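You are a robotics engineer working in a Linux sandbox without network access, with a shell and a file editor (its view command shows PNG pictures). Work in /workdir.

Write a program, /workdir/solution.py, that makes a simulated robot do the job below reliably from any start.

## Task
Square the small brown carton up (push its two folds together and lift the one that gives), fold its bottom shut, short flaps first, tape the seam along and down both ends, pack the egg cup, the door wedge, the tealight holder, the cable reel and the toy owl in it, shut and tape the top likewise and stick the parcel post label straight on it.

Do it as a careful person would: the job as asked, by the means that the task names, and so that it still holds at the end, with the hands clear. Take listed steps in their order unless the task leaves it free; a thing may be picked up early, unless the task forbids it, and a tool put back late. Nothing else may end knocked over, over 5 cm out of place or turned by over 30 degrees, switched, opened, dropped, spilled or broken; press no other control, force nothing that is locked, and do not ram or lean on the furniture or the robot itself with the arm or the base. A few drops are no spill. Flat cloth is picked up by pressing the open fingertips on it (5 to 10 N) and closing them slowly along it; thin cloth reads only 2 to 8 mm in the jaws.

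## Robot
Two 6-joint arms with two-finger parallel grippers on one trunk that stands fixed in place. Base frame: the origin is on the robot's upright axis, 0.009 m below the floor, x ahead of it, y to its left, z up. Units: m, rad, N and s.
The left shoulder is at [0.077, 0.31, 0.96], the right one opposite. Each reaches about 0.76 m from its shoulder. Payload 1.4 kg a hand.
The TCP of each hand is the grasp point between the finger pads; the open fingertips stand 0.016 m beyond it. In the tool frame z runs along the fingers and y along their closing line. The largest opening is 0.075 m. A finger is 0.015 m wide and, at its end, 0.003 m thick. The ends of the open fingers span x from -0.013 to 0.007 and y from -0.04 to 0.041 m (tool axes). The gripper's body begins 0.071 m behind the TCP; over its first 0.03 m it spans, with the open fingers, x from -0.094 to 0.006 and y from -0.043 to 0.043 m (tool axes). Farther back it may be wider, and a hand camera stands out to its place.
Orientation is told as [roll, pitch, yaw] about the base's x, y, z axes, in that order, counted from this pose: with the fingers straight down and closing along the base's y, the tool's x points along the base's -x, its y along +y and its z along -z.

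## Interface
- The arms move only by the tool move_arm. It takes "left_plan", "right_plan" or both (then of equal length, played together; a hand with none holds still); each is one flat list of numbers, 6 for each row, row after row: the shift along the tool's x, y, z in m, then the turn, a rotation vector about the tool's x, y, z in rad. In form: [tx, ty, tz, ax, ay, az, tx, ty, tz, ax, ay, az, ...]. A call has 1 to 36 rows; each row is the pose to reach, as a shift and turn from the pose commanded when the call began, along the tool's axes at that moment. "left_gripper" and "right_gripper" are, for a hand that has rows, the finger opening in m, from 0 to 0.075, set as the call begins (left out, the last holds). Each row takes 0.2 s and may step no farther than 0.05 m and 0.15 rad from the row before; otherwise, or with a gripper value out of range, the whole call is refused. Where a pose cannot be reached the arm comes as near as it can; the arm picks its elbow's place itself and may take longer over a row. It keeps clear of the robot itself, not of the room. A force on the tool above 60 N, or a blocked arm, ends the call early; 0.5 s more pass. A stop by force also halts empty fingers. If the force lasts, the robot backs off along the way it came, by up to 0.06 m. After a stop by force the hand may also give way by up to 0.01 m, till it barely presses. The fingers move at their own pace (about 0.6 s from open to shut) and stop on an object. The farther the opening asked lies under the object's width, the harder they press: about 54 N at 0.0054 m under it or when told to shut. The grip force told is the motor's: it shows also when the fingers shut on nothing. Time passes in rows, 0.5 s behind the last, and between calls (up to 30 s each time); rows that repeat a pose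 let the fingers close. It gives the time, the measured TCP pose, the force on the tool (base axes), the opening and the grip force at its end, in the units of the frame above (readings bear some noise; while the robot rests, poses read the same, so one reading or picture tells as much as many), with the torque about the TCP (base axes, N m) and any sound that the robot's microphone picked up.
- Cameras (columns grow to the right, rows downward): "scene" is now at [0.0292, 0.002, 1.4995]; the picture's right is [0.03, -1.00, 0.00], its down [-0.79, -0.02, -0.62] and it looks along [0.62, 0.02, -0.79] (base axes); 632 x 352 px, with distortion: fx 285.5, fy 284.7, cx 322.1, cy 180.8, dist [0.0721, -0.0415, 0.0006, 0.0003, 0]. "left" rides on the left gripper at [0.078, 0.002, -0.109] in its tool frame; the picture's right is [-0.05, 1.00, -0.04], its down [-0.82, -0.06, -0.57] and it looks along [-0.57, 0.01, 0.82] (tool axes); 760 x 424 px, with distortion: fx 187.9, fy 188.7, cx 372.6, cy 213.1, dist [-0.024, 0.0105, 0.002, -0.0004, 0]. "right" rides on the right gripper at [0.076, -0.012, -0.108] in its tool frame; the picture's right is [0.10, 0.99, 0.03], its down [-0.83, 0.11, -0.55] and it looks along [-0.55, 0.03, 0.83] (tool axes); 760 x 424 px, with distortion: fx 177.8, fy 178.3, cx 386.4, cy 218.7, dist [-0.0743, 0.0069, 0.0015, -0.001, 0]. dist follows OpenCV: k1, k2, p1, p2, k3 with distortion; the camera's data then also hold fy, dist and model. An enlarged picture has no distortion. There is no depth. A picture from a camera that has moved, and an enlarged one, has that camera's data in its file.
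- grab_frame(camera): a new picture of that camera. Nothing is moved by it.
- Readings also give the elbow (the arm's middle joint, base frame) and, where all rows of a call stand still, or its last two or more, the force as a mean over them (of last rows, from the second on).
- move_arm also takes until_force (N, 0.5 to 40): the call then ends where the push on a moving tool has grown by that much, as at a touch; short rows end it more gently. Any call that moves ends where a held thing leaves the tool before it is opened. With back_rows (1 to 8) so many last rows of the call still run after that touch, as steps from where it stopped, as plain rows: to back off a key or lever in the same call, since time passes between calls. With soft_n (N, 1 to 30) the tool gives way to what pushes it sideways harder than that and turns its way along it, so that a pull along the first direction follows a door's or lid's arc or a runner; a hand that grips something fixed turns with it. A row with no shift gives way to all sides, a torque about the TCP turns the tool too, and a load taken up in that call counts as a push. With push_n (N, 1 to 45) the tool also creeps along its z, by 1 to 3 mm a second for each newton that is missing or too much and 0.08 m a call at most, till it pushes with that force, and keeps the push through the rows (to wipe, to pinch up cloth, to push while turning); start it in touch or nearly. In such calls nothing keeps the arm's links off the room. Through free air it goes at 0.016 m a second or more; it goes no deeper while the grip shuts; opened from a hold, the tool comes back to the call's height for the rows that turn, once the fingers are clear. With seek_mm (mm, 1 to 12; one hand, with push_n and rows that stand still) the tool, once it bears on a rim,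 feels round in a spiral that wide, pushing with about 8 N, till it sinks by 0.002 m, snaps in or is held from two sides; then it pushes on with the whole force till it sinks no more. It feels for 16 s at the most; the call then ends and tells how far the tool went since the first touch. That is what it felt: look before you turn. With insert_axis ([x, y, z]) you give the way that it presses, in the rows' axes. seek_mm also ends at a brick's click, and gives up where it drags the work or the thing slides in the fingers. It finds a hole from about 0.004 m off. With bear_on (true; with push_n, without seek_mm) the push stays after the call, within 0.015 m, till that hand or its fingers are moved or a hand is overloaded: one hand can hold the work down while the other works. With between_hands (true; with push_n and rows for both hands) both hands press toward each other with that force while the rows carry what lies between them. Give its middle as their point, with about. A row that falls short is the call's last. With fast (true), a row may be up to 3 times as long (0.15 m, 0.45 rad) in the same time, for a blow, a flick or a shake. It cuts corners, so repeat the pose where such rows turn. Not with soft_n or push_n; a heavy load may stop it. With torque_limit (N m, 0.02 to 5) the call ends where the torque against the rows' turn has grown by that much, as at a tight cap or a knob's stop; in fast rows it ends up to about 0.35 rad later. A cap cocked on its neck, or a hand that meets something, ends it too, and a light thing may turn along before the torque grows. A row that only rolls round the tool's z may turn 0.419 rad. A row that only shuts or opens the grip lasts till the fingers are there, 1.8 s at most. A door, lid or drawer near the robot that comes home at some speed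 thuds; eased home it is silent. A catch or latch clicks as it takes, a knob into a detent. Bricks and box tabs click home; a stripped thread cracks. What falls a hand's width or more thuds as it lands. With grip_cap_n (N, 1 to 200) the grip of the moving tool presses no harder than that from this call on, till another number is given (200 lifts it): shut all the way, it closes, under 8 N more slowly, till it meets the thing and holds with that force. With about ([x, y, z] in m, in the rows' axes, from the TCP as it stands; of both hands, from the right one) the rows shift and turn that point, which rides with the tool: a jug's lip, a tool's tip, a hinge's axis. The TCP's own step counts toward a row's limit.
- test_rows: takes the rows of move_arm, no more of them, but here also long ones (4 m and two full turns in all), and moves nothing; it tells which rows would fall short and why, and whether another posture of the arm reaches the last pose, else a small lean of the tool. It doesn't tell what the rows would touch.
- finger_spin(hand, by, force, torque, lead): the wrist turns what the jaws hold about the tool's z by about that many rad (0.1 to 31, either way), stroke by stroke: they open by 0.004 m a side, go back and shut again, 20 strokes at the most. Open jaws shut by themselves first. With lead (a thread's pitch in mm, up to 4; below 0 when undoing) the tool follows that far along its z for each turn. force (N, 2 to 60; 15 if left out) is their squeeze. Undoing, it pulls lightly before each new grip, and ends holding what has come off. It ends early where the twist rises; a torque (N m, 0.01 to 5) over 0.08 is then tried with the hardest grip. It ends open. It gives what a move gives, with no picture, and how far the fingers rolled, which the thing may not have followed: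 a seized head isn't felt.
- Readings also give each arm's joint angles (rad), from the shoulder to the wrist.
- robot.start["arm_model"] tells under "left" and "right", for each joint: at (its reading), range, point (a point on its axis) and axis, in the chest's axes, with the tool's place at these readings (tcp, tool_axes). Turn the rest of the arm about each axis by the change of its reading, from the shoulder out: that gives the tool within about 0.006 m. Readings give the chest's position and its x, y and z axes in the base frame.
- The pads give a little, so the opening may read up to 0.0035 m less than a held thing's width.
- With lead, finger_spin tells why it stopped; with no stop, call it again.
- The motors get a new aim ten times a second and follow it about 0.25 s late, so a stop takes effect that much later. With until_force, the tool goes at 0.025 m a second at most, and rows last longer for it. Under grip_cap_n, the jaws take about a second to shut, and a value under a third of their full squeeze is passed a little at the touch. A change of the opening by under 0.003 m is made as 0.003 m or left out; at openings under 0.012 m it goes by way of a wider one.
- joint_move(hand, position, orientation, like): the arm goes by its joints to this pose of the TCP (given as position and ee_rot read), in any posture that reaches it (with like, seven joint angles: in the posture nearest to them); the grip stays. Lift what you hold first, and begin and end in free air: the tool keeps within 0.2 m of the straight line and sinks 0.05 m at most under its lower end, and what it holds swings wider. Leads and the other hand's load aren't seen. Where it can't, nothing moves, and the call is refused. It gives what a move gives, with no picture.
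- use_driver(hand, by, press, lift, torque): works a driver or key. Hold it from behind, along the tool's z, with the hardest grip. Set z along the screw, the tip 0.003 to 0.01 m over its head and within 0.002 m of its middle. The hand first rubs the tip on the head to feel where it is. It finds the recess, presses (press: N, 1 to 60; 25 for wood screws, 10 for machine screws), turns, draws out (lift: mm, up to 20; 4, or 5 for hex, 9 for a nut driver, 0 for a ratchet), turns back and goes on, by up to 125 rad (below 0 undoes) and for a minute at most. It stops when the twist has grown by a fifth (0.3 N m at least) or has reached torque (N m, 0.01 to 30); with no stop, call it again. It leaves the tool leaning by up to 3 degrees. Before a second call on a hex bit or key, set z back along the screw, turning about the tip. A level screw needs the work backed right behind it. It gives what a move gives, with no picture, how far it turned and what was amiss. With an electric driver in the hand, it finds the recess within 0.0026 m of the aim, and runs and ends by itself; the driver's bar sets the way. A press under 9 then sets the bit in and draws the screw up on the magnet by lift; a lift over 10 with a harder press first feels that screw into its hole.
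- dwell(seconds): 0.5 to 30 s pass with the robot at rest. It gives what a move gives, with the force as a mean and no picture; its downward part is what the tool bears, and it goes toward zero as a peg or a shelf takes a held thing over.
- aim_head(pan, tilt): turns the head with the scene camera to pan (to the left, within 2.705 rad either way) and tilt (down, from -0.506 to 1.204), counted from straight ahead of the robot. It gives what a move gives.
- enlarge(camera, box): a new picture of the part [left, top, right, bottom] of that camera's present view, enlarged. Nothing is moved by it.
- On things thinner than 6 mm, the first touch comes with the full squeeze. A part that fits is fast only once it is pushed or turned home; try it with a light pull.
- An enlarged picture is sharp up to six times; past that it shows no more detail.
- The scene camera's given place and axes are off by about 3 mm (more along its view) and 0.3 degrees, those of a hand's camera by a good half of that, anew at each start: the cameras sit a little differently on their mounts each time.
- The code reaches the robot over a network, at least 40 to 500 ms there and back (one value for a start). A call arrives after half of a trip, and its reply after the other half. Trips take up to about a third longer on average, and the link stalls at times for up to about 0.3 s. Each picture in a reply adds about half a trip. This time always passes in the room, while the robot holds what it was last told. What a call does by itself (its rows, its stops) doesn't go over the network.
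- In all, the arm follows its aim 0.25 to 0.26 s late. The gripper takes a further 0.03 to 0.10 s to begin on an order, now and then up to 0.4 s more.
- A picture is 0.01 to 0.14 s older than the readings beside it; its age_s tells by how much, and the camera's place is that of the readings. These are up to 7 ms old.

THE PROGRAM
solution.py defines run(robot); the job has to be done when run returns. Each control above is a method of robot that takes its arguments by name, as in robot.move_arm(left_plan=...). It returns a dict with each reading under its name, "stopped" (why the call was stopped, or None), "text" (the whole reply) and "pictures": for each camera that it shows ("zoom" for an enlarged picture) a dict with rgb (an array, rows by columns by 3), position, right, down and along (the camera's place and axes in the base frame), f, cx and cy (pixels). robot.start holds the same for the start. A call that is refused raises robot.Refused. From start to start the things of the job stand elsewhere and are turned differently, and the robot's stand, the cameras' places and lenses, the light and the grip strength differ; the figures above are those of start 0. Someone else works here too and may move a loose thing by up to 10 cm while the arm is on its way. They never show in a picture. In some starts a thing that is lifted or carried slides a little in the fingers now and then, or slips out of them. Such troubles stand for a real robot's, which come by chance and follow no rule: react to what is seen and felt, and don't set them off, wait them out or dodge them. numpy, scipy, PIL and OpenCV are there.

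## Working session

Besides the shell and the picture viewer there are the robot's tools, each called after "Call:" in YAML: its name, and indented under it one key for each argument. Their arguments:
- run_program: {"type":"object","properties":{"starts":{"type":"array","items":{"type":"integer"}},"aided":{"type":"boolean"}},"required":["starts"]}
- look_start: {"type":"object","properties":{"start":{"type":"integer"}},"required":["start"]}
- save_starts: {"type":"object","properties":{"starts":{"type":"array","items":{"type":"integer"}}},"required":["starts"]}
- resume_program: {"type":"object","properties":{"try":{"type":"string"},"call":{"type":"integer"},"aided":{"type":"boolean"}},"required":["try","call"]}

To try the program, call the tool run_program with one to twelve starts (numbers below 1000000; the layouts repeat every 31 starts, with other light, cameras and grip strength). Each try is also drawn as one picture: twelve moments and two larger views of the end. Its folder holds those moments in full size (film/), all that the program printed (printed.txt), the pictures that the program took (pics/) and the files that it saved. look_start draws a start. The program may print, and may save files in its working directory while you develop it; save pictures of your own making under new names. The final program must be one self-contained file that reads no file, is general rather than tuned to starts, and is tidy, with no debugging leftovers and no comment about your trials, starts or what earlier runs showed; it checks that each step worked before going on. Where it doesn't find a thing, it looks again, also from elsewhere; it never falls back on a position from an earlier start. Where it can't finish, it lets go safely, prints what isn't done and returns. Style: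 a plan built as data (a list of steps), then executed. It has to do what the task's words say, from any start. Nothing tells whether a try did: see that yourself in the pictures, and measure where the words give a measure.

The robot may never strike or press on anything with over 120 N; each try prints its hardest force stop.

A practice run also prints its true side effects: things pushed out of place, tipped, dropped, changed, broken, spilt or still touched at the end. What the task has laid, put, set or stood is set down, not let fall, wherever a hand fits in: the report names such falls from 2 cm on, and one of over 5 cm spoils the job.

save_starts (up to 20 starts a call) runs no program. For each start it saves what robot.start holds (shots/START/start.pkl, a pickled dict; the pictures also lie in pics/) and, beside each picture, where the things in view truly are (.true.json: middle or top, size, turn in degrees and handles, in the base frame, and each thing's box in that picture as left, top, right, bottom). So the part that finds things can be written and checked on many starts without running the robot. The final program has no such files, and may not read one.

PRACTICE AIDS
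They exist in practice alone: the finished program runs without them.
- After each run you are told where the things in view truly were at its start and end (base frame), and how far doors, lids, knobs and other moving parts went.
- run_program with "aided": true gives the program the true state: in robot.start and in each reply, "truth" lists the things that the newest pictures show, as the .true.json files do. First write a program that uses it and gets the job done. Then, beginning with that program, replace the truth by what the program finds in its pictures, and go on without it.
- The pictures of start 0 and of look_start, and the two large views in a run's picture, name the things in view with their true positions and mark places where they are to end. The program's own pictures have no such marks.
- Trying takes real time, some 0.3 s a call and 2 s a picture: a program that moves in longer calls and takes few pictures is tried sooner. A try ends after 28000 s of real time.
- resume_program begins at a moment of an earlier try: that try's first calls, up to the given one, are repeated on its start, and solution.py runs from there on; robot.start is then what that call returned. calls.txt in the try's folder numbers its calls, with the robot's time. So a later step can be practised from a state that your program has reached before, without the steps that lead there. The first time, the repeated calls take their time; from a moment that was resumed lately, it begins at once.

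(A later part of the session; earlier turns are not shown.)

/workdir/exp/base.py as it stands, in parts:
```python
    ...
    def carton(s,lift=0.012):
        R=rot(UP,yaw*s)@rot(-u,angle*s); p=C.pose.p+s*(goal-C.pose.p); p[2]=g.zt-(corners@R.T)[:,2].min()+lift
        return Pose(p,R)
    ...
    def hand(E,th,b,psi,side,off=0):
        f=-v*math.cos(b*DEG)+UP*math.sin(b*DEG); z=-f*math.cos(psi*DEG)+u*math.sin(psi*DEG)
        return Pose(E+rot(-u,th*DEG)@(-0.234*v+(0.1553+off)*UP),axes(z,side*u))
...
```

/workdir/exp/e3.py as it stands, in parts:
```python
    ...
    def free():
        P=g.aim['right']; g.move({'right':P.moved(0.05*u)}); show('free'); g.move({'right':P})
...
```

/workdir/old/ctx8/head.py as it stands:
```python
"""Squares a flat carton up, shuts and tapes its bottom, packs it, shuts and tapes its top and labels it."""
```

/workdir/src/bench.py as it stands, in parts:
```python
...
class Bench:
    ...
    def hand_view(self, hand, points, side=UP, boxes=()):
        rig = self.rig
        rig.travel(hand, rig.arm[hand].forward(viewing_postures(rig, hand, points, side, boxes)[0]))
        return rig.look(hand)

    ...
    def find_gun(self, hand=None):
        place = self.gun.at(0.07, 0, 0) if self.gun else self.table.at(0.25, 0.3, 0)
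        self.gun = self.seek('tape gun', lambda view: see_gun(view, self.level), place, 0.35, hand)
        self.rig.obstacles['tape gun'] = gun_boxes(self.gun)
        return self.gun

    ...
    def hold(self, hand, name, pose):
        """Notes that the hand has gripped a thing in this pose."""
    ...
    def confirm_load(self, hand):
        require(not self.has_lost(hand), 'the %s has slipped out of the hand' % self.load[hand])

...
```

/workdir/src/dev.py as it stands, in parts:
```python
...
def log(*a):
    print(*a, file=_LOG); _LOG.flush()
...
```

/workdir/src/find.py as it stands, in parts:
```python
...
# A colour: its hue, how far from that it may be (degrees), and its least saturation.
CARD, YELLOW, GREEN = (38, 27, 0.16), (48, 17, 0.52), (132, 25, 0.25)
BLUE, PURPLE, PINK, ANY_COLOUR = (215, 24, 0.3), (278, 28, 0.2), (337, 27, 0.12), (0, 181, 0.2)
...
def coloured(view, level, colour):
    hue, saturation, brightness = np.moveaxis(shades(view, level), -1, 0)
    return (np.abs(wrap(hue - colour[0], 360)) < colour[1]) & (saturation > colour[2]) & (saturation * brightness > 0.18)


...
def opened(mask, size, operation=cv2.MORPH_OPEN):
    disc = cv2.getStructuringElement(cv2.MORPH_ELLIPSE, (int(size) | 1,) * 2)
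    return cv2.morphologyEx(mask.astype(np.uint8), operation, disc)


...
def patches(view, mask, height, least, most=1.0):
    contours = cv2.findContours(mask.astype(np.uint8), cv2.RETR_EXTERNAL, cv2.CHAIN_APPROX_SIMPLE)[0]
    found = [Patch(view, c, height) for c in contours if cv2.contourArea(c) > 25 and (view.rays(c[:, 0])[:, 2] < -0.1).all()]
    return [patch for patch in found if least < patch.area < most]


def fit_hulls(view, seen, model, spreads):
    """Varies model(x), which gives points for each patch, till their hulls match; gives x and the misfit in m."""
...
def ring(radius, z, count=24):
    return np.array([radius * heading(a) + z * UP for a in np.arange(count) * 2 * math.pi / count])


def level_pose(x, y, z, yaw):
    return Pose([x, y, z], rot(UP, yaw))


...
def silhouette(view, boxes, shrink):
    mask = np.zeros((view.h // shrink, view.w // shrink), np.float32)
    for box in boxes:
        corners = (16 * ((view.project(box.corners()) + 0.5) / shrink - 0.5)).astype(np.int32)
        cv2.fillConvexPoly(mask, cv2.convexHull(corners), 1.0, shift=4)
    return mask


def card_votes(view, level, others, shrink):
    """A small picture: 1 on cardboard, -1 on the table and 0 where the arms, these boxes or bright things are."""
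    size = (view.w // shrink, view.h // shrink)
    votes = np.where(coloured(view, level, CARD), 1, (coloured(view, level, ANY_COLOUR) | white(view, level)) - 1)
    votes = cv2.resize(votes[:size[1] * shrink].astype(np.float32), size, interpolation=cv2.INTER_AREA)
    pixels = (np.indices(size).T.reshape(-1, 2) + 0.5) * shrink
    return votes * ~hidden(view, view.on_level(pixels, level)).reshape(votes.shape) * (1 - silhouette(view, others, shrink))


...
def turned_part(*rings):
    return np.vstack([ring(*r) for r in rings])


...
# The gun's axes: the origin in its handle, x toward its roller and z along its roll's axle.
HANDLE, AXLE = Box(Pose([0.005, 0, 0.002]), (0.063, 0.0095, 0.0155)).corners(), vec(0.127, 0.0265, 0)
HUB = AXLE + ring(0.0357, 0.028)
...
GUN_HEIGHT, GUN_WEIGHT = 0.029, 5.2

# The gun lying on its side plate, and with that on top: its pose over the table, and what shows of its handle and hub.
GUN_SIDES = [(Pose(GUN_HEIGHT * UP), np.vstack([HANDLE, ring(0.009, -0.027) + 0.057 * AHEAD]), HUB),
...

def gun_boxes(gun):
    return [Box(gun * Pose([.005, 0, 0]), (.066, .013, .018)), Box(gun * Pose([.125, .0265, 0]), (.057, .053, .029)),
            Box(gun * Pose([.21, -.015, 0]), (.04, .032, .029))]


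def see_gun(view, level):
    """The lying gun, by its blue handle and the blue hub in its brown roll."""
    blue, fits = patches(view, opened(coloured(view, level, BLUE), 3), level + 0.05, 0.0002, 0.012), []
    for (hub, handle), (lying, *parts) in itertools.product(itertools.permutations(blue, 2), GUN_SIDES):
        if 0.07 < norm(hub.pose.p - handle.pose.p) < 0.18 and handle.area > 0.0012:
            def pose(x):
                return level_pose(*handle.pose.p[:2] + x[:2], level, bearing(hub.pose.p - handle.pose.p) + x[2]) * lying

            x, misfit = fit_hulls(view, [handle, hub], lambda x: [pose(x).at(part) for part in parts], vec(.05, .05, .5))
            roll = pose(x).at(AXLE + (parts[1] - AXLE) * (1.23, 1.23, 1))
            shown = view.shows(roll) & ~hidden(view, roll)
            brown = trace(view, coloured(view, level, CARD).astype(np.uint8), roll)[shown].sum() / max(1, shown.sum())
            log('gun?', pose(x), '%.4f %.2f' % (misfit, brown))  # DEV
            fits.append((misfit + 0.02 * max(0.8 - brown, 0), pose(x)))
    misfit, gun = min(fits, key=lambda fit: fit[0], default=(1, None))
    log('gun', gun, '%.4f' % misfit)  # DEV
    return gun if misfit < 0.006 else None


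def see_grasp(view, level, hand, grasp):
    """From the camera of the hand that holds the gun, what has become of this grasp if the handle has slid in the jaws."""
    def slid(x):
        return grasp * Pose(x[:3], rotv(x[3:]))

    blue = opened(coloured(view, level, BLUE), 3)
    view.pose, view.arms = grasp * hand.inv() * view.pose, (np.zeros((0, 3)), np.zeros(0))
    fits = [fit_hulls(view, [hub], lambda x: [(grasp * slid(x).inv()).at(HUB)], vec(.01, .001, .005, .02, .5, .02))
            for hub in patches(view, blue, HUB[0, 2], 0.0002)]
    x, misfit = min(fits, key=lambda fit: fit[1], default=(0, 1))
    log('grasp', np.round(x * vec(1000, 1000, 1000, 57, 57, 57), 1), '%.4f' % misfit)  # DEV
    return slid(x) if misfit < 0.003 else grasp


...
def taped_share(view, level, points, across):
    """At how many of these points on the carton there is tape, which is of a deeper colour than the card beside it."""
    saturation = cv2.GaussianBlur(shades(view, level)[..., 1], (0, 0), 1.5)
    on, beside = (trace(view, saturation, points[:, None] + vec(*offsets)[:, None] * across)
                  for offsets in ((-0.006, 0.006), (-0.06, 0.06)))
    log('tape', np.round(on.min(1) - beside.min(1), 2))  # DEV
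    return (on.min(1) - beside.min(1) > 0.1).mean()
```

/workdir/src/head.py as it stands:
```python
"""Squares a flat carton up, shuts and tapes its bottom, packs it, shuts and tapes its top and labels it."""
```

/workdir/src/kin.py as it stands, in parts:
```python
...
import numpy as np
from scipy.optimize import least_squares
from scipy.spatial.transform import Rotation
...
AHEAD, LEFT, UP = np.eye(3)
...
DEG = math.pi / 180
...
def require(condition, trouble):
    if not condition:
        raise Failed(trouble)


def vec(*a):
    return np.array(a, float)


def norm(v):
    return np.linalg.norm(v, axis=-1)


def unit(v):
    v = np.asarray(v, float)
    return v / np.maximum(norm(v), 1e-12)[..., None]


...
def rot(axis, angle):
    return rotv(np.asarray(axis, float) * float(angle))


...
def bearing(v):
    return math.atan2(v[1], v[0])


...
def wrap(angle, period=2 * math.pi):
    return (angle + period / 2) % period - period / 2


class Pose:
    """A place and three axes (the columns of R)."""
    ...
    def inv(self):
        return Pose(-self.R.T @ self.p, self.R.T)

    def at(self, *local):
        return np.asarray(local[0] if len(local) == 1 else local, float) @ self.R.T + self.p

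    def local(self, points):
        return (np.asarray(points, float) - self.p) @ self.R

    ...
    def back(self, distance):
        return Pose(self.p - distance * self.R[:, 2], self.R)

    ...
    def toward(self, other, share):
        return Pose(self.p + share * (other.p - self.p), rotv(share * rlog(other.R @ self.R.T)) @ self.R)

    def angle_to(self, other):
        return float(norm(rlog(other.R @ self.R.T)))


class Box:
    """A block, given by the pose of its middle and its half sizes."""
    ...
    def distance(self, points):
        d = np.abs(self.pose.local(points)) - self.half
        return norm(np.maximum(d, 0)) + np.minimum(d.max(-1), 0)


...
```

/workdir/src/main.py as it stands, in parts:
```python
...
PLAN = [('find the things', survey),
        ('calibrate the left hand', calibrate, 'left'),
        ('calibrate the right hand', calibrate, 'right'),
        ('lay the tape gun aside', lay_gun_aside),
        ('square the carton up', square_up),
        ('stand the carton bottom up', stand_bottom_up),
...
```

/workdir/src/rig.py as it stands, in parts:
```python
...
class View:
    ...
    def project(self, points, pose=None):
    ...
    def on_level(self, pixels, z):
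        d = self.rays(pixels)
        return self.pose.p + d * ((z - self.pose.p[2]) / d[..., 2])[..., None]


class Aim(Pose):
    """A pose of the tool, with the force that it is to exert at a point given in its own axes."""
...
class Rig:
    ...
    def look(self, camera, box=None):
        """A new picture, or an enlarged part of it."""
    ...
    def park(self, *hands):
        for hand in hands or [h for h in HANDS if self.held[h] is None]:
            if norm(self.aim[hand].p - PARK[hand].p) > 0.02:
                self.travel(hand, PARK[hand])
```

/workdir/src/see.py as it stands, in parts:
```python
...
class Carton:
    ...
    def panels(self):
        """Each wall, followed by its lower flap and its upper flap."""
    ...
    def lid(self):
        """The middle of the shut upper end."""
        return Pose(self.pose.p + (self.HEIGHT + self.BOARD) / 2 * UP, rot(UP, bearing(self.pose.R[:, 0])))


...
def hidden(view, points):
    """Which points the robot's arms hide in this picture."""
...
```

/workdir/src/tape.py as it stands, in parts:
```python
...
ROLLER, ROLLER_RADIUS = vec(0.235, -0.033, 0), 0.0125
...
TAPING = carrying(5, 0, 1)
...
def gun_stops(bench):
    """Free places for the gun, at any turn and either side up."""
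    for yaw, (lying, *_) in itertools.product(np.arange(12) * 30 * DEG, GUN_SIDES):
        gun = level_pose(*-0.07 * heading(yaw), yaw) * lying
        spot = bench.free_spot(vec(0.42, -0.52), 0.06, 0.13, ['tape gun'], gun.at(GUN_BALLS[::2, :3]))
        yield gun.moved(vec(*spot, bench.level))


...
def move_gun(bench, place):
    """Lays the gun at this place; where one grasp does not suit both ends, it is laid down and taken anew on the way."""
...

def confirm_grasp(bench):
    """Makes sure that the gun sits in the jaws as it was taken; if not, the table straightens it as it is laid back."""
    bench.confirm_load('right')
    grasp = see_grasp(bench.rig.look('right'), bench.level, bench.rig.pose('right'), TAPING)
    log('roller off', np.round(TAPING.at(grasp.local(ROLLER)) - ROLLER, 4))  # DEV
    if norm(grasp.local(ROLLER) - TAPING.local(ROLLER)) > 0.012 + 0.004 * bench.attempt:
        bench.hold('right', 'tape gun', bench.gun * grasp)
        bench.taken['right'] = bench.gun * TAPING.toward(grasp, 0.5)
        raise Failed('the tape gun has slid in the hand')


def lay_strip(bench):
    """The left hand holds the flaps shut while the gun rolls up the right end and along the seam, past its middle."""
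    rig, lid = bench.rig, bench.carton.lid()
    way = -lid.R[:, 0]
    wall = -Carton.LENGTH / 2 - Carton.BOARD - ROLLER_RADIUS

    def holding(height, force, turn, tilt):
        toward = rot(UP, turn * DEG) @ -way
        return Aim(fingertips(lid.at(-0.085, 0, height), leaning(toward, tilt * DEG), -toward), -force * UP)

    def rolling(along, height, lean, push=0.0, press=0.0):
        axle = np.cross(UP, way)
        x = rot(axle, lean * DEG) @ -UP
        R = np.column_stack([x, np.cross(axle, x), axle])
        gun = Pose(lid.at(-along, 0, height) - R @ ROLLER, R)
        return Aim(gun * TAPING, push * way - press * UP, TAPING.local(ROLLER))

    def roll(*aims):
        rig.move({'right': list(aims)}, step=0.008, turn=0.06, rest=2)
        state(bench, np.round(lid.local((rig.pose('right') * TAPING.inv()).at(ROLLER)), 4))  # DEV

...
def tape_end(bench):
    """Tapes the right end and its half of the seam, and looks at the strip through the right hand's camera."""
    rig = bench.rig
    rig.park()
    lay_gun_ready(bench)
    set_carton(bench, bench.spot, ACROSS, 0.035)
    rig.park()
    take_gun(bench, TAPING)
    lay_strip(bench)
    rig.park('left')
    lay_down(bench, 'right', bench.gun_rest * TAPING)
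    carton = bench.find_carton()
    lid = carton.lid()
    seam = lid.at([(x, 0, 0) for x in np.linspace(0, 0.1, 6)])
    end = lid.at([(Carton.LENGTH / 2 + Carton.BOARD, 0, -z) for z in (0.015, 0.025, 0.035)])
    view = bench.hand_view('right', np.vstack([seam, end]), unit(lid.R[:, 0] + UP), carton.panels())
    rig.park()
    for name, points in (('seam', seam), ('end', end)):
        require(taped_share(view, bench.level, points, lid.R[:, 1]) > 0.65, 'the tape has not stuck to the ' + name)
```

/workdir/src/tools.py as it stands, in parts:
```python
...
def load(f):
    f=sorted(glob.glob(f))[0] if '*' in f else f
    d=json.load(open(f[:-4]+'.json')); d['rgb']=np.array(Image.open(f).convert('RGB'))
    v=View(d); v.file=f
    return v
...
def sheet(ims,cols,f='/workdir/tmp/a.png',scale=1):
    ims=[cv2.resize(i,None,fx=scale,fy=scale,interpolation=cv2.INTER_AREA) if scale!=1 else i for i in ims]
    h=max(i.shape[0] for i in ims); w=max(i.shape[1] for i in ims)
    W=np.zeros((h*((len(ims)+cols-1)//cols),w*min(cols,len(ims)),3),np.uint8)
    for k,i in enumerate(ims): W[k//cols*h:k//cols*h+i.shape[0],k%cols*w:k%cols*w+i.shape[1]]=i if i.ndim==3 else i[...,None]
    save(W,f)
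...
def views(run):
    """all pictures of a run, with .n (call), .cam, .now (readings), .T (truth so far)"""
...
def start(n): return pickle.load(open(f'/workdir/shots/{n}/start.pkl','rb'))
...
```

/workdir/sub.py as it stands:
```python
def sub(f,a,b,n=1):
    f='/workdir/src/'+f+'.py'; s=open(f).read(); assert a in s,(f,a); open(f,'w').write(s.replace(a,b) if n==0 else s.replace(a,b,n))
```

View /workdir/tmp/a.png

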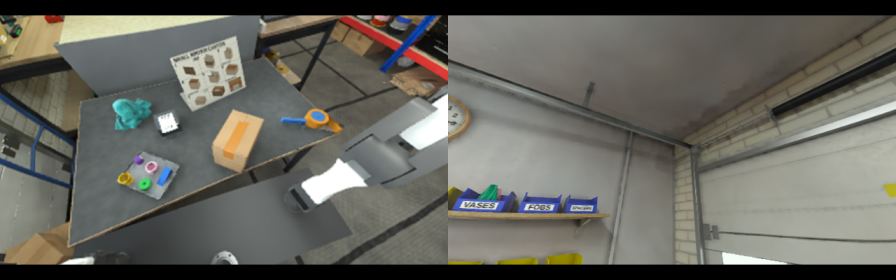

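```bash
cd /workdir && grep -B3 "held thing left" runs/*/log.txt | grep -v XXXXX | grep '#[0-9]\|!!\| [lr] \[' | cut -c1-140 | sed 's/log.txt//' | tail -24; for d in runs/*; do n=$(grep -c 'w0.02[12]' $d/log.txt 2>/dev/null); [ "${n:-0}" -gt 3 ] && echo -n "${d#runs/}:$n "; done
```

```text
runs/055_start5/-     r [0.6124 -0.4907 0.8427 | -17.4 -13.0 79.4] F[2.3, -0.7, -3.1] w0.0218
runs/055_start5/-#95 move_arm t=186.2 
runs/055_start5/-     r [0.5135 -0.5164 0.8386 | 2.1 -10.4 -62.2] F[-1.5, 0.6, 0.0] w0.0000
runs/055_start5/:     !! stopped in row 24 (right hand): the held thing left the tool; the commanded pose is now the measured one
runs/060_start12/-     l [0.4164 -0.0904 0.9289 | -0.3 -34.7 -86.9] F[-2.1, 0.7, -0.1] w0.0593
runs/060_start12/-#675 move_arm t=1974.1 
runs/060_start12/-     r [0.5324 -0.6420 0.9829 | -43.5 -43.9 34.3] F[2.2, -1.9, 0.3] w0.0000
runs/060_start12/:     !! stopped in row 14 (right hand): the held thing left the tool; the commanded pose is now the measured one
runs/062_start3/-#447 move_arm t=1257.0 
runs/062_start3/-     r [0.3799 -0.4220 1.0873 | 89.6 -66.7 -87.2] F[-0.2, 0.2, -0.7] w0.0000
runs/062_start3/:     !! stopped in row 5 (right hand): the held thing left the tool; the commanded pose is now the measured one
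008_start6:6 009_start6:4 017_start6:13 018_start6:6 020_start6:5 034_start6:5 035_start6:8 036_start6:9 037_start6:9 038_start6:25 039_start6:17 049_start6:20 054_start0:15 054_start23:5 054_start6:5 054_start8:5 054_start9:5 055_start1:5 055_start12:5 055_start3:5 055_start4:5 055_start5:7 055_start9:6 056_start12:5 056_start3:5 059_start12:20 060_start12:12 061_start12:6 062_start3:57 062_start6:56 
```

```bash
cd /workdir
cat > tmp/e.py <<'E'
from sub import sub
s=open('src/find.py').read()
a=s.index('# The gun lying on its side plate'); b=s.index("def gun_boxes")
s=s[:a]+'''# Its parts, as their layer along z, their colour and the points of their hull.
GUN_PARTS = [(-2, None, np.c_[vec((.055, -.02), (.055, .036), (.16, .036), (.24, -.035), (.16, -.027)), np.full(5, -0.027)]),
             (-1, BLUE, AXLE + ring(0.0357, -0.025)), (0, CARD, AXLE + turned_part((.053, -.024), (.053, .024))),
             (0, BLUE, np.vstack([HANDLE, ring(0.009, -0.026) + 0.057 * AHEAD])), (1, BLUE, HUB)]

# How it can lie: on its side plate, with that on top, or on either edge.
GUN_SIDES = [Pose(height * UP, rot(LEFT, -rise * DEG) @ rot(AHEAD, roll * DEG))
             for height, rise, roll in ((GUN_HEIGHT, 0, 0), (0.02, 4, 180), (0.017, 6.5, 90), (0.031, 22, -90))]


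'''+s[b:]
a=s.index('def see_gun'); b=s.index("def see_grasp")
s=s[:a]+'''def miscoloured(view, level, gun):
    """The share of the gun's parts that the picture does not show in their colours, if the gun lies like this."""
    eye, canvas = gun.local(view.pose.p), np.full((view.h, view.w), 255, np.uint8)
    parts = sorted(GUN_PARTS, key=lambda part: part[0] * np.sign(eye[2]) - norm(part[2].mean(0) - eye))
    for k, (_, _, points) in enumerate(parts):
        cv2.fillConvexPoly(canvas, cv2.convexHull(np.clip(view.project(gun.at(points)), -3000, 3000).round().astype(np.int32)), k)
    shares = []
    for k, (_, colour, _) in enumerate(parts):
        pixels = 2 * np.argwhere(canvas[::2, ::2] == k)
        if len(pixels):
            pixels = pixels[~hidden(view, view.on_level(pixels[:, ::-1], level + 0.04))]
            wrong = coloured(view, level, colour or ANY_COLOUR)[tuple(pixels.T)] == (colour is None)
            shares.append((wrong.sum() + 2) / (len(pixels) + 20))
    return np.mean(shares) if len(shares) > 1 else 1.0


def see_gun(view, level):
    """The lying gun: its blue handle tells where it is, and the colours around tell which way round."""
    fits = []
    for handle in patches(view, opened(coloured(view, level, BLUE), 3), level + 0.03, 0.0012, 0.012):
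        for lying, turn in itertools.product(GUN_SIDES, (0, math.pi)) if max(handle.size) > 1.3 * min(handle.size) else ():
            def pose(x):
                return level_pose(*handle.pose.p[:2] + x[:2], level, bearing(handle.pose.R[:, 0]) + turn + x[2]) * lying

            x, misfit = fit_hulls(view, [handle], lambda x: [pose(x).at(GUN_PARTS[3][2] if lying is GUN_SIDES[0] else HANDLE)], vec(.05, .05, .5))
            log('gun?', pose(x), '%.4f %.2f' % (misfit, miscoloured(view, level, pose(x))))  # DEV
            fits.append((misfit + 0.02 * miscoloured(view, level, pose(x)), pose(x)))
    misfit, gun = min(fits, key=lambda fit: fit[0], default=(1, None))
    log('gun', gun, np.round(sorted(f[0] for f in fits)[:2], 4))  # DEV
    return gun if misfit < 0.009 else None


'''+s[b:]
open('src/find.py','w').write(s)
E
PYTHONPATH=. python3 tmp/e.py;  cat > tmp/v2.py <<'E'
import sys; sys.path.insert(0,'src')
from tools import *
import find; find.log=lambda *a:a[0]=='gun' and print(*a)
from find import *
vs=pickle.load(open('tmp/gunviews.pkl','rb'))
for v in vs[:7]: see_gun(v,.735)
for d in sorted(glob.glob('runs/053*')):
    vs=views(os.path.basename(d)); out=[]
    for v in vs:
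        if not v.zoom: continue
        L=[]; find.log=lambda *a:L.append(a)
        g=see_gun(v,v.T['carton']['centre'][2]-.002)
        if g: out.append('%s %.0f %s%s'%(np.round(g.p[:2]*1000).astype(int),bearing(g.R[:,0])/DEG,np.round(L[-1][-1]*1e4).astype(int),' FLIP' if g.R[2,2]<0.9 else ''))
    print(d[-7:],*out)
E
time python3 tmp/v2.py
```

```text
gun [0.6306 -0.6061 0.7520 | 90.0 6.5 -136.1] [0.0058 0.0072]
gun [0.6382 -0.5975 0.7550 | 0.0 4.0 29.9] [0.0083 0.0103]
gun [0.4035 -0.6378 0.7640 | 180.0 0.0 58.5] [0.0042 0.0053]
gun [0.4541 -0.9613 0.7660 | -90.0 22.0 102.8] [0.0059 0.0083]
gun [0.6166 -0.6718 0.7520 | 90.0 6.5 -168.0] [0.005  0.0056]
gun None []
gun [0.6309 -0.6053 0.7520 | 90.0 6.5 -137.2] [0.0053 0.0072]
start10 [ 484 -586] -72 [51 74] [ 483 -586] -73 [ 45 121] [ 483 -584] -72 [ 55 106]
start14 [ 393 -643] 1 [ 31 101] [ 392 -642] 1 [32 96] [ 393 -643] 1 [ 29 103]
start15 [ 397 -648] -5 [ 25 105] [ 397 -648] -5 [ 35 107] [ 397 -648] -5 [ 30 106]
start18 [ 452 -575] -134 [23 42] [ 444 -583] 43 [ 53 123] [ 444 -584] 43 [ 53 114]
start19 [ 501 -556] -28 [ 50 122] [ 501 -556] -28 [ 49 112] [ 501 -557] -28 [ 43 111]
_start2 [ 415 -445] 7 [ 28 105] [ 415 -444] 7 [29 65] [ 415 -444] 7 [ 32 101]
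start20 [ 352 -471] -53 [41 78] [ 352 -471] -53 [ 44 100] [ 351 -470] -53 [46 71]
start23
start24 [ 379 -510] -50 [52 81] [ 379 -510] -50 [54 98] [ 378 -509] -50 [67 76]
start26 [ 445 -621] -167 [14 28] [ 434 -619] 8 [ 34 101] [ 435 -619] 7 [32 94]
start30 [ 481 -471] -145 [21 26] [ 472 -475] 30 [36 91] [ 473 -476] 29 [34 85]
_start7 [ 460 -494] -72 [ 57 111] [399 228] 170 [47 95] FLIP [ 460 -495] -72 [ 50 113] [ 460 -494] -72 [ 67 104]
real	0m17.703s
user	0m25.796s
sys	0m0.156s
```

```bash
cd /workdir && cat > tmp/v.py <<'E'
import sys; sys.path.insert(0,'src')
from tools import *
import find; find.log=lambda *a:0
from find import *
vs=[v for v in views('062_start6') if 76<v.n<175]+[v for v in views('062_start3') if 77<v.n<160]
pickle.dump(vs,open('tmp/gunviews2.pkl','wb'))
ims=[]
for v in vs:
    if v.cam=='right': 
        im=v.rgb[:330,130:630].copy(); cv2.putText(im,str(v.n),(2,12),0,.45,(255,255,0)); ims.append(im)
print(len(ims)); sheet([ims[i] for i in (0,1,3,7,8,10)],3)
E
python3 tmp/v.py
```

```text
11
```

View /workdir/tmp/a.png

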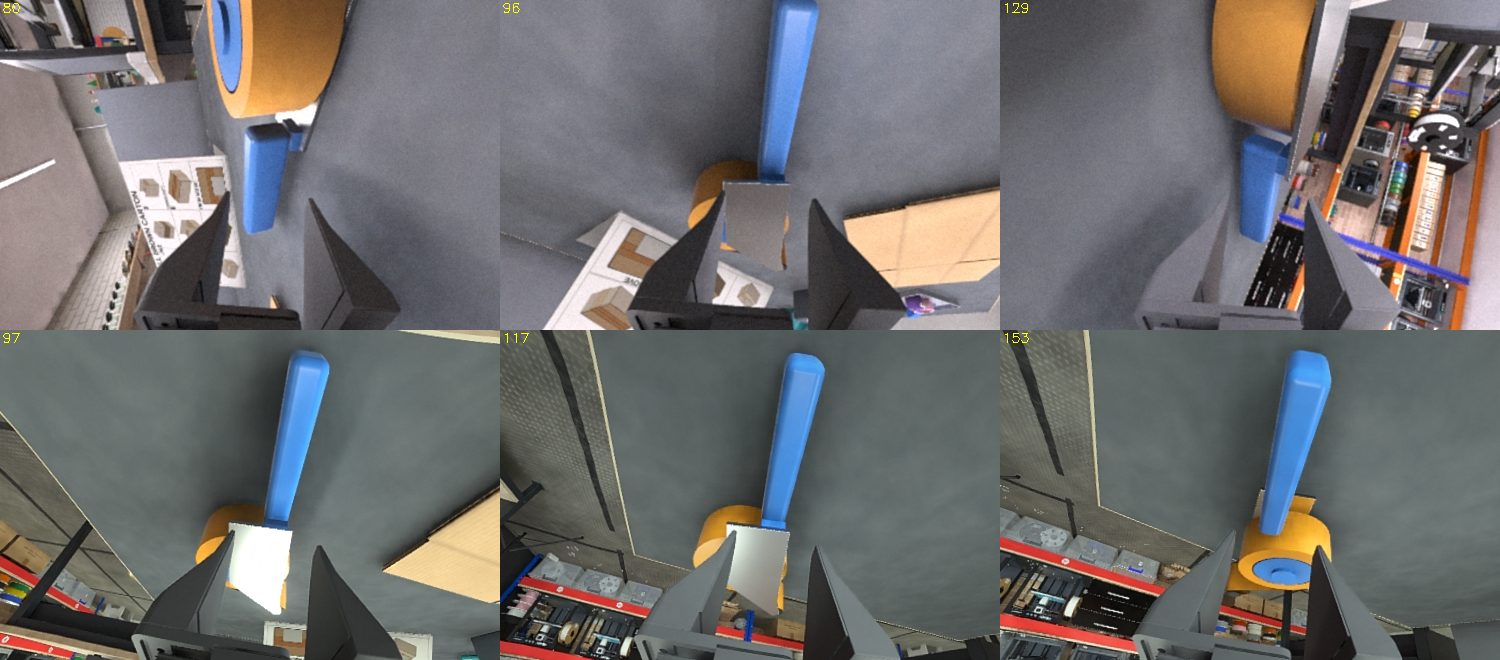

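```bash
cd /workdir && grep -n "import" src/kin.py src/head.py; cat > tmp/e.py <<'E'
from sub import sub
s=open('src/find.py').read()
a=s.index("HANDLE, AXLE ="); b=s.index("HUB = ")
s=s[:a]+"AXLE = vec(0.127, 0.0265, 0)\n"+s[b:]
a=s.index('# Its parts, as their'); b=s.index("# How it can lie")
s=s[:a]+'''# Its parts: each one's layer along z, its colour (1 steel, 2 blue, 3 tape) and the points of its hull.
GUN_PARTS = [(-2, 1, np.c_[vec((.055, -.02), (.055, .036), (.16, .036), (.24, -.035), (.16, -.027)), np.full(5, -0.027)]),
             (-1, 2, AXLE + ring(0.0357, -0.025)), (1, 2, HUB), (0, 3, AXLE + turned_part((.053, -.024), (.053, .026))),
             (0, 2, Box(Pose([0.005, 0, 0.002]), (0.063, 0.0105, 0.0155)).corners()),
             (0, 3, vec(*[(x, y, z) for x, y in ((0.247, -0.028), (0.226, -0.006)) for z in (-0.024, 0.024)]))]

'''+s[b:]
a=s.index('def miscoloured'); b=s.index("def see_grasp")
s=s[:a]+'''def painted_gun(view, gun):
    """The gun's colours in a picture of half the size."""
    eye, canvas = gun.local(view.pose.p), np.zeros(view.rgb[::2, ::2, 0].shape, np.uint8)
    for _, colour, points in sorted(GUN_PARTS, key=lambda part: part[0] * np.sign(eye[2]) - norm(part[2].mean(0) - eye)):
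        corners = np.clip(8 * view.project(gun.at(points)), -1e5, 1e5).astype(np.int32)
        cv2.fillConvexPoly(canvas, cv2.convexHull(corners), colour, shift=4)
    return canvas


def see_gun(view, level):
    """Tries the gun on each blue patch, in each way that it can lie; gives the pose that explains most blue and tape."""
    blue, tape = (coloured(view, level, colour) for colour in (BLUE, TAPE))
    seen = np.where(uncovered(view, level + 0.04, 2), (1 + blue + 2 * tape)[::2, ::2], 0).astype(np.uint8)
    gains, fits = vec((0, 0, 0, 0), (0, 0, -.5, -.5), (0, -1.5, 1.5, -1.5), (0, -1, -1, 1)), []

    def counts(gun):
        return np.bincount((4 * painted_gun(view, gun) + seen).ravel(), minlength=16).reshape(4, 4)

    for handle in patches(view, opened(blue, 3), level + 0.03, 0.0012, 0.012):
        for lying, turn in itertools.product(GUN_SIDES, (0, math.pi)) if max(handle.size) > 1.3 * min(handle.size) else ():
            def pose(x):
                return level_pose(*handle.pose.p[:2] + x[:2], level, bearing(handle.pose.R[:, 0]) + turn + 10 * x[2]) * lying

            fit = minimize(lambda x: -(counts(pose(x)) * gains).sum(), np.zeros(3), method='Nelder-Mead',
                           options=dict(initial_simplex=0.02 * np.eye(4, 3) - 0.005, xatol=3e-4, fatol=30))
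            table = counts(pose(fit.x))
            shares = [table[k, k] / (table[k, 1:].sum() + 0.05 * table[2:, 1:].sum() + 10) for k in (2, 3)]
            fits.append((-fit.fun * min(shares), min(shares), pose(fit.x)))
    _, share, gun = max(fits, key=lambda fit: fit[0], default=(0, 0, None))
    log('gun', gun, '%.2f' % share, sorted(int(f[0]) for f in fits)[-2:])  # DEV
    return gun if share > 0.6 else None


'''+s[b:]
open('src/find.py','w').write(s)
sub('find','''    pixels = (np.indices(size).T.reshape(-1, 2) + 0.5) * shrink
    return votes * ~hidden(view, view.on_level(pixels, level)).reshape(votes.shape) * (1 - silhouette(view, others, shrink))
''','''    return votes * uncovered(view, level, shrink) * (1 - silhouette(view, others, shrink))
''')
sub('find','''def card_votes''','''def uncovered(view, level, shrink):
    """A small picture of where the arms leave the view free."""
    pixels = (np.indices((view.w // shrink, view.h // shrink)).T + 0.5) * shrink
    return ~hidden(view, view.on_level(pixels.reshape(-1, 2), level)).reshape(pixels.shape[:2])


def card_votes''')
sub('find',"CARD, YELLOW, GREEN = (38, 27, 0.16), ","CARD, TAPE, YELLOW, GREEN = (38, 27, 0.16), (36, 20, 0.5), ")
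sub('kin',"import least_squares","import least_squares, minimize")
E
PYTHONPATH=. python3 tmp/e.py;  cat > tmp/v2.py <<'E'
import sys; sys.path.insert(0,'src')
from tools import *
import find
from find import *
def one(v,level,tr=0):
    L=[]; find.log=lambda *a:L.append(a); v.__dict__.pop('shades',0)
    g=see_gun(v,level); t=v.T.get('blue tape gun'); l=L[-1]; G=l[1]
    if not G: return ''
    m=int(np.argmax([(G.R[2]@s.R[2]) for s in GUN_SIDES]))
    if tr: return '%d%s %s %.0f m%d/%d %s %.1f|'%(v.n,v.cam[0],np.round((G.p-t['handles'][0])[:2]*1000).astype(int),wrap(bearing(G.R[:,0])/DEG-t['yaw'],360),m,t['tilt'],l[2],l[3][0]/max(1,l[3][1]))
    return '%s %.0f m%d %s %.1f|'%(np.round(G.p[:2]*1000).astype(int),bearing(G.R[:,0])/DEG,m,l[2],l[3][0]/max(1,l[3][1])) if float(l[2])>.4 else ''
if __name__=='__main__':
  print(*[one(v,.735,1) for v in pickle.load(open('tmp/gunviews.pkl','rb'))[:7]])
  print(*[one(v,.746,1) for v in pickle.load(open('tmp/gunviews2.pkl','rb')) if v.cam=='right' or v.n%4==0])
  for d in sorted(glob.glob('runs/053*')):
    print(d[-7:],*[one(v,v.T['carton']['centre'][2]-.002) for v in views(os.path.basename(d)) if v.zoom])
E
time python3 tmp/v2.py | tr -s ' '
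```

```text
src/kin.py:1:import copy
src/kin.py:2:import itertools
src/kin.py:3:import math
src/kin.py:5:import cv2
src/kin.py:6:import numpy as np
src/kin.py:7:from scipy.optimize import least_squares
src/kin.py:8:from scipy.spatial.transform import RotationTraceback (most recent call last):
  File "/workdir/tmp/v2.py", line 13, in <module>
    print(*[one(v,.735,1) for v in pickle.load(open('tmp/gunviews.pkl','rb'))[:7]])
            ~~~^^^^^^^^^^
  File "/workdir/tmp/v2.py", line 7, in one
    g=see_gun(v,level); t=v.T.get('blue tape gun'); l=L[-1]; G=l[1]
  File "/workdir/src/find.py", line 256, in see_gun
    seen = np.where(uncovered(view, level + 0.04, 2), (1 + blue + 2 * tape)[::2, ::2], 0).astype(np.uint8)
           ~~~~~~~~^^^^^^^^^^^^^^^^^^^^^^^^^^^^^^^^^^^^^^^^^^^^^^^^^^^^^^^^^^^^^^^^^^^^^^
ValueError: operands could not be broadcast together with shapes (175,316) (176,316) () 

real	0m0.478s
user	0m0.674s
sys	0m0.108s
```

```bash
cd /workdir && cat > tmp/e.py <<'E'
from sub import sub
sub('find',"np.zeros(view.rgb[::2, ::2, 0].shape, np.uint8)","np.zeros((view.h // 2, view.w // 2), np.uint8)")
sub('find',"np.clip(8 * view.project(gun.at(points)), -1e5","np.clip(8 * view.project(gun.at(points)) - 8, -1e5")
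sub('find',"2 * tape)[::2, ::2]","2 * tape)[1::2, 1::2]")
E
PYTHONPATH=. python3 tmp/e.py; time python3 tmp/v2.py | tr -s ' '
```

```text
684s [ -5 -10] -1 m1/176 0.81 1.0| 686s [ -3 -10] -1 m1/176 0.78 0.2| 202r [-9 -7] -0 m0/0 0.31 0.0| 688l [-194 -326] 62 m0/176 0.28 0.4| 691r [-15 -6] -0 m1/176 0.71 1.0| 694s [ -5 -13] -2 m1/176 0.80 0.3|
80r [ -3 -12] -1 m0/0 0.68 0.8| 96r [ 5 -2] -0 m1/176 0.65 0.0| 113r [ 6 -2] 1 m1/176 0.64 0.0| 132s [9 0] 1 m1/176 0.74 0.0| 144s [9 0] 1 m1/176 0.74 0.0| 146r [ 9 -6] -1 m1/176 0.31 0.0| 160s [ 7 -2] -1 m1/176 0.77 0.0| 162r [ 6 -3] -0 m1/176 0.64 0.0| 97r [ 5 -2] 1 m1/176 0.62 0.0| 100s [10 -6] 0 m1/176 0.79 0.0| 117r [ 4 -3] 1 m1/176 0.68 0.0| 133r [ 6 -4] 3 m1/176 0.65 0.7| 136s [ 9 -6] 0 m1/176 0.77 0.0| 153r [ 2 -2] 1 m0/0 0.75 0.3|
start10 [ 483 -586] -71 m0 0.78 0.5| [ 483 -587] -72 m0 0.83 0.1| [ 483 -587] -72 m0 0.71 0.1|
start14 [ 394 -643] -0 m0 0.79 0.3| [ 393 -644] 0 m0 0.80 0.3| [ 394 -644] 1 m0 0.74 0.1|
start15 [ 399 -649] -6 m0 0.81 0.3| [ 399 -649] -6 m0 0.80 0.3| [ 398 -649] -6 m0 0.74 0.3|
start18 [ 445 -584] 42 m0 0.81 0.4| [ 444 -582] 41 m0 0.82 0.2| [ 442 -582] 40 m0 0.75 0.2|
start19 [ 502 -557] -29 m0 0.85 0.2| [ 502 -556] -29 m0 0.84 0.2| [ 502 -556] -29 m0 0.76 0.1|
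_start2 [ 416 -444] 6 m0 0.82 0.2| [ 416 -444] 6 m0 0.80 0.2| [ 416 -443] 5 m0 0.77 0.2|
start20 [ 352 -471] -53 m0 0.84 0.3| [ 353 -472] -53 m0 0.85 0.2| [ 352 -471] -53 m0 0.79 0.2|
start23
start24 
start26 [ 435 -621] 6 m0 0.80 0.3| [ 434 -620] 6 m0 0.80 0.3| [ 433 -619] 5 m0 0.73 0.3|
start30 [ 472 -476] 29 m0 0.83 0.4| [ 471 -475] 28 m0 0.83 0.2| [ 471 -475] 29 m0 0.78 0.2|
_start7 [ 461 -496] -72 m0 0.80 0.4| [ 460 -495] -72 m0 0.82 0.1| [ 462 -495] -73 m0 0.70 0.1|
real	0m24.015s
user	0m32.427s
sys	0m1.361s
```

```bash
cd /workdir && cat > tmp/e.py <<'E'
from sub import sub
sub('find','''    blue, tape = (coloured(view, level, colour) for colour in (BLUE, TAPE))
    seen = np.where(uncovered(view, level + 0.04, 2), (1 + blue + 2 * tape)[1::2, 1::2], 0).astype(np.uint8)
    gains, fits = vec((0, 0, 0, 0), (0, 0, -.5, -.5), (0, -1.5, 1.5, -1.5), (0, -1, -1, 1)), []
''','''    blue, brown, deep = (coloured(view, level, colour) for colour in (BLUE, CARD, TAPE))
    seen = (uncovered(view, level + 0.04, 2) * (1 + blue + (2 + deep) * brown)[1::2, 1::2]).astype(np.uint8)
    gains, fits = vec((0, 0, 0, 0, 0), (0, 0, -.5, 0, -.5), (0, -1.5, 1.5, -1.5, -1.5), (0, -1, -1, .5, 1)), []
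''')
sub('find',"(4 * painted_gun(view, gun) + seen).ravel(), minlength=16).reshape(4, 4)","(5 * painted_gun(view, gun) + seen).ravel(), minlength=20).reshape(4, 5)")
sub('find',"shares = [table[k, k] / (table[k, 1:].sum() + 0.05 * table[2:, 1:].sum() + 10) for k in (2, 3)]","shares = ((table * (gains > 0)).sum(1) / (table[:, 1:].sum(1) + 0.05 * table[2:, 1:].sum() + 10))[2:]")
sub('find',"share > 0.6 else None\n\n\ndef see_grasp","share > 0.52 else None\n\n\ndef see_grasp")
E
PYTHONPATH=. python3 tmp/e.py; time python3 tmp/v2.py | tr -s ' ' | grep 's \[\|start24\|start7'
```

```text
684s [ -5 -12] -2 m1/176 0.81 1.0| 686s [ -4 -12] -1 m1/176 0.77 0.2| 202r [-8 -7] -0 m0/0 0.85 0.0| 688l [-173 -377] -132 m1/176 0.58 1.0| 691r [-16 -5] -1 m1/176 0.70 1.0| 694s [ -4 -13] -2 m1/176 0.80 0.3|
80r [ -2 -10] -1 m0/0 0.69 0.8| 96r [ 5 -2] -0 m1/176 0.67 0.0| 113r [ 6 -2] 0 m1/176 0.70 0.0| 132s [9 1] 1 m1/176 0.79 0.0| 144s [8 0] 0 m1/176 0.77 0.0| 146r [ 8 -6] -1 m1/176 0.47 0.0| 160s [ 8 -2] -1 m1/176 0.78 0.2| 162r [ 6 -3] -0 m1/176 0.73 0.0| 97r [ 5 -2] 1 m1/176 0.67 0.0| 100s [ 9 -6] 0 m1/176 0.80 0.1| 117r [ 4 -3] 1 m1/176 0.76 0.1| 133r [ 5 -3] 2 m1/176 0.71 0.8| 136s [ 9 -6] 0 m1/176 0.80 0.1| 153r [ 3 -3] 1 m0/0 0.81 0.5|
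start24 [ 380 -511] -49 m0 0.75 0.1| [ 379 -510] -49 m0 0.76 0.1| [ 380 -511] -50 m0 0.66 0.1|
_start7 [ 460 -495] -72 m0 0.80 0.4| [ 461 -494] -72 m0 0.82 0.1| [ 460 -494] -72 m0 0.72 0.2|
real	0m23.339s
user	0m31.879s
sys	0m1.083s
```

```bash
cd /workdir && cat > tmp/e.py <<'E'
from sub import sub
sub('find','def see_gun(view, level):','def see_gun(view, level, table):')
sub('find','''        for lying, turn in itertools.product(GUN_SIDES, (0, math.pi)) if max(handle.size) > 1.3 * min(handle.size) else ():
''','''        if max(handle.size) < 1.3 * min(handle.size) or table.distance(handle.pose.p) > 0.09:
            continue
        for lying, turn in itertools.product(GUN_SIDES, (0, math.pi)):
''')
sub('find','''            table = counts(pose(fit.x))
            shares = ((table * (gains > 0)).sum(1) / (table[:, 1:].sum(1) + 0.05 * table[2:, 1:].sum() + 10))[2:]
            fits.append((-fit.fun * min(shares), min(shares), pose(fit.x)))
''','''            tally = counts(pose(fit.x))
            shares = (tally * (gains > 0)).sum(1) / (tally[:, 1:].sum(1) + 0.05 * tally[2:, 1:].sum() + 10)
            share = min(shares[2] / 0.62, shares[3] / 0.45)
            fits.append((-fit.fun * share, share, pose(fit.x)))
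''')
sub('find',"share > 0.52 else None","share > 1 else None")
sub('bench',"see_gun(view, self.level)","see_gun(view, self.level, *self.rig.obstacles['table'])")
s=open('src/tape.py').read()
a=s.index('def confirm_grasp'); b=s.index("def lay_strip")
s=s[:a]+'''def present_grasp(bench):
    """How the gun sits in the jaws. If it has swung far, the table is to straighten it as it is laid back."""
    bench.confirm_load('right')
    grasp = see_grasp(bench.rig.look('right'), bench.level, bench.rig.pose('right'), TAPING)
    bench.hold('right', 'tape gun', bench.gun * grasp)
    bench.taken['right'] = bench.gun * TAPING.toward(grasp, 0.5)
    require(grasp.angle_to(TAPING) < 10 * DEG and norm(grasp.p - TAPING.p) < 0.012, 'the tape gun has slid in the hand')
    return grasp


'''+s[b:]
open('src/tape.py','w').write(s)
sub('tape',"    confirm_grasp(bench)\n","    grasp = present_grasp(bench)\n")
sub('tape',"    way = -lid.R[:, 0]\n","    way, grasp = -lid.R[:, 0], TAPING\n")
sub('tape',"return Aim(gun * TAPING, push * way - press * UP, TAPING.local(ROLLER))","return Aim(gun * grasp, push * way - press * UP, grasp.local(ROLLER))")
sub('tape',"(rig.pose('right') * TAPING.inv())","(rig.pose('right') * grasp.inv())")
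sub('tape','''    view = bench.hand_view('right', np.vstack([seam, end]), unit(lid.R[:, 0] + UP), carton.panels())
    rig.park()
    for name, points in (('seam', seam), ('end', end)):
        require(taped_share(view, bench.level, points, lid.R[:, 1]) > 0.65, 'the tape has not stuck to the ' + name)
''','''    close = bench.hand_view('right', np.vstack([seam, end]), unit(lid.R[:, 0] + UP), carton.panels())
    rig.park()
    for name, points, views in (('seam', seam, (bench.view, close)), ('end', end, (close,))):
        require(any(taped_share(view, bench.level, points, lid.R[:, 1]) > 0.65 for view in views), 'the tape has not stuck to the ' + name)
''')
sub('tape',"for yaw, (lying, *_) in itertools.product(np.arange(12) * 30 * DEG, GUN_SIDES):","for yaw, lying in itertools.product(np.arange(12) * 30 * DEG, GUN_SIDES[:3]):")
sub('tape',"at any turn and either side up.","at any turn and on any side on which it lies firmly.")
sub('tape',"through the right hand's camera.","from the head and the right hand.")
E
PYTHONPATH=. python3 tmp/e.py; cat > exp/flip.py <<'E'
def flip_test(bench):
    if abs(bench.rig.robot.start['left_position'][0]*1e4)%2>5: return
    g=bench.gun_rest
    for k,yaw in ((2,75),(3,-20)):
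        move_gun(bench, level_pose(.38,-.62,bench.level,yaw*DEG)*GUN_SIDES[k])
        move_gun(bench, g)
PLAN.append(('flip',flip_test))
E
./mk FAILS=4 EXTRA=exp/flip.py; ./dry 8 1
```

```text
8 sim 2163 s, cpu 55 s 
  move_gun 7 [0.35 -0.55 0.76 | 90.0 6.5 -150.0] [ 35. 292. -1.] [35.0, 270.0, -1.0] 4.59 [ 5.3 29.1 2.2] 
  move_gun 11 [0.42 -0.59 0.77 -90.0] [ 5. 270. 1.] [5.0, 292.0, 1.0] 4.09 [ 0.1 1302.1 2.1]
1 sim 2128 s, cpu 59 s 
  gun_place r [0.44, -0.64, -106.0] 1.93 [0.9 0.9 0.3 1. ] 
  move_gun 10 [0.42 -0.59 0.76 | 90.0 6.5 -120.0] [ 35. 292. -1.] [35.0, 270.0, -1.0] 5.04 [ 5.3 20. 2.1] 
  move_gun 11 [0.46 -0.61 0.77 -90.0] [ 5. 270. 1.] [5.0, 292.0, 1.0] 4.09 [ 0. 1302.1 2.7]
```

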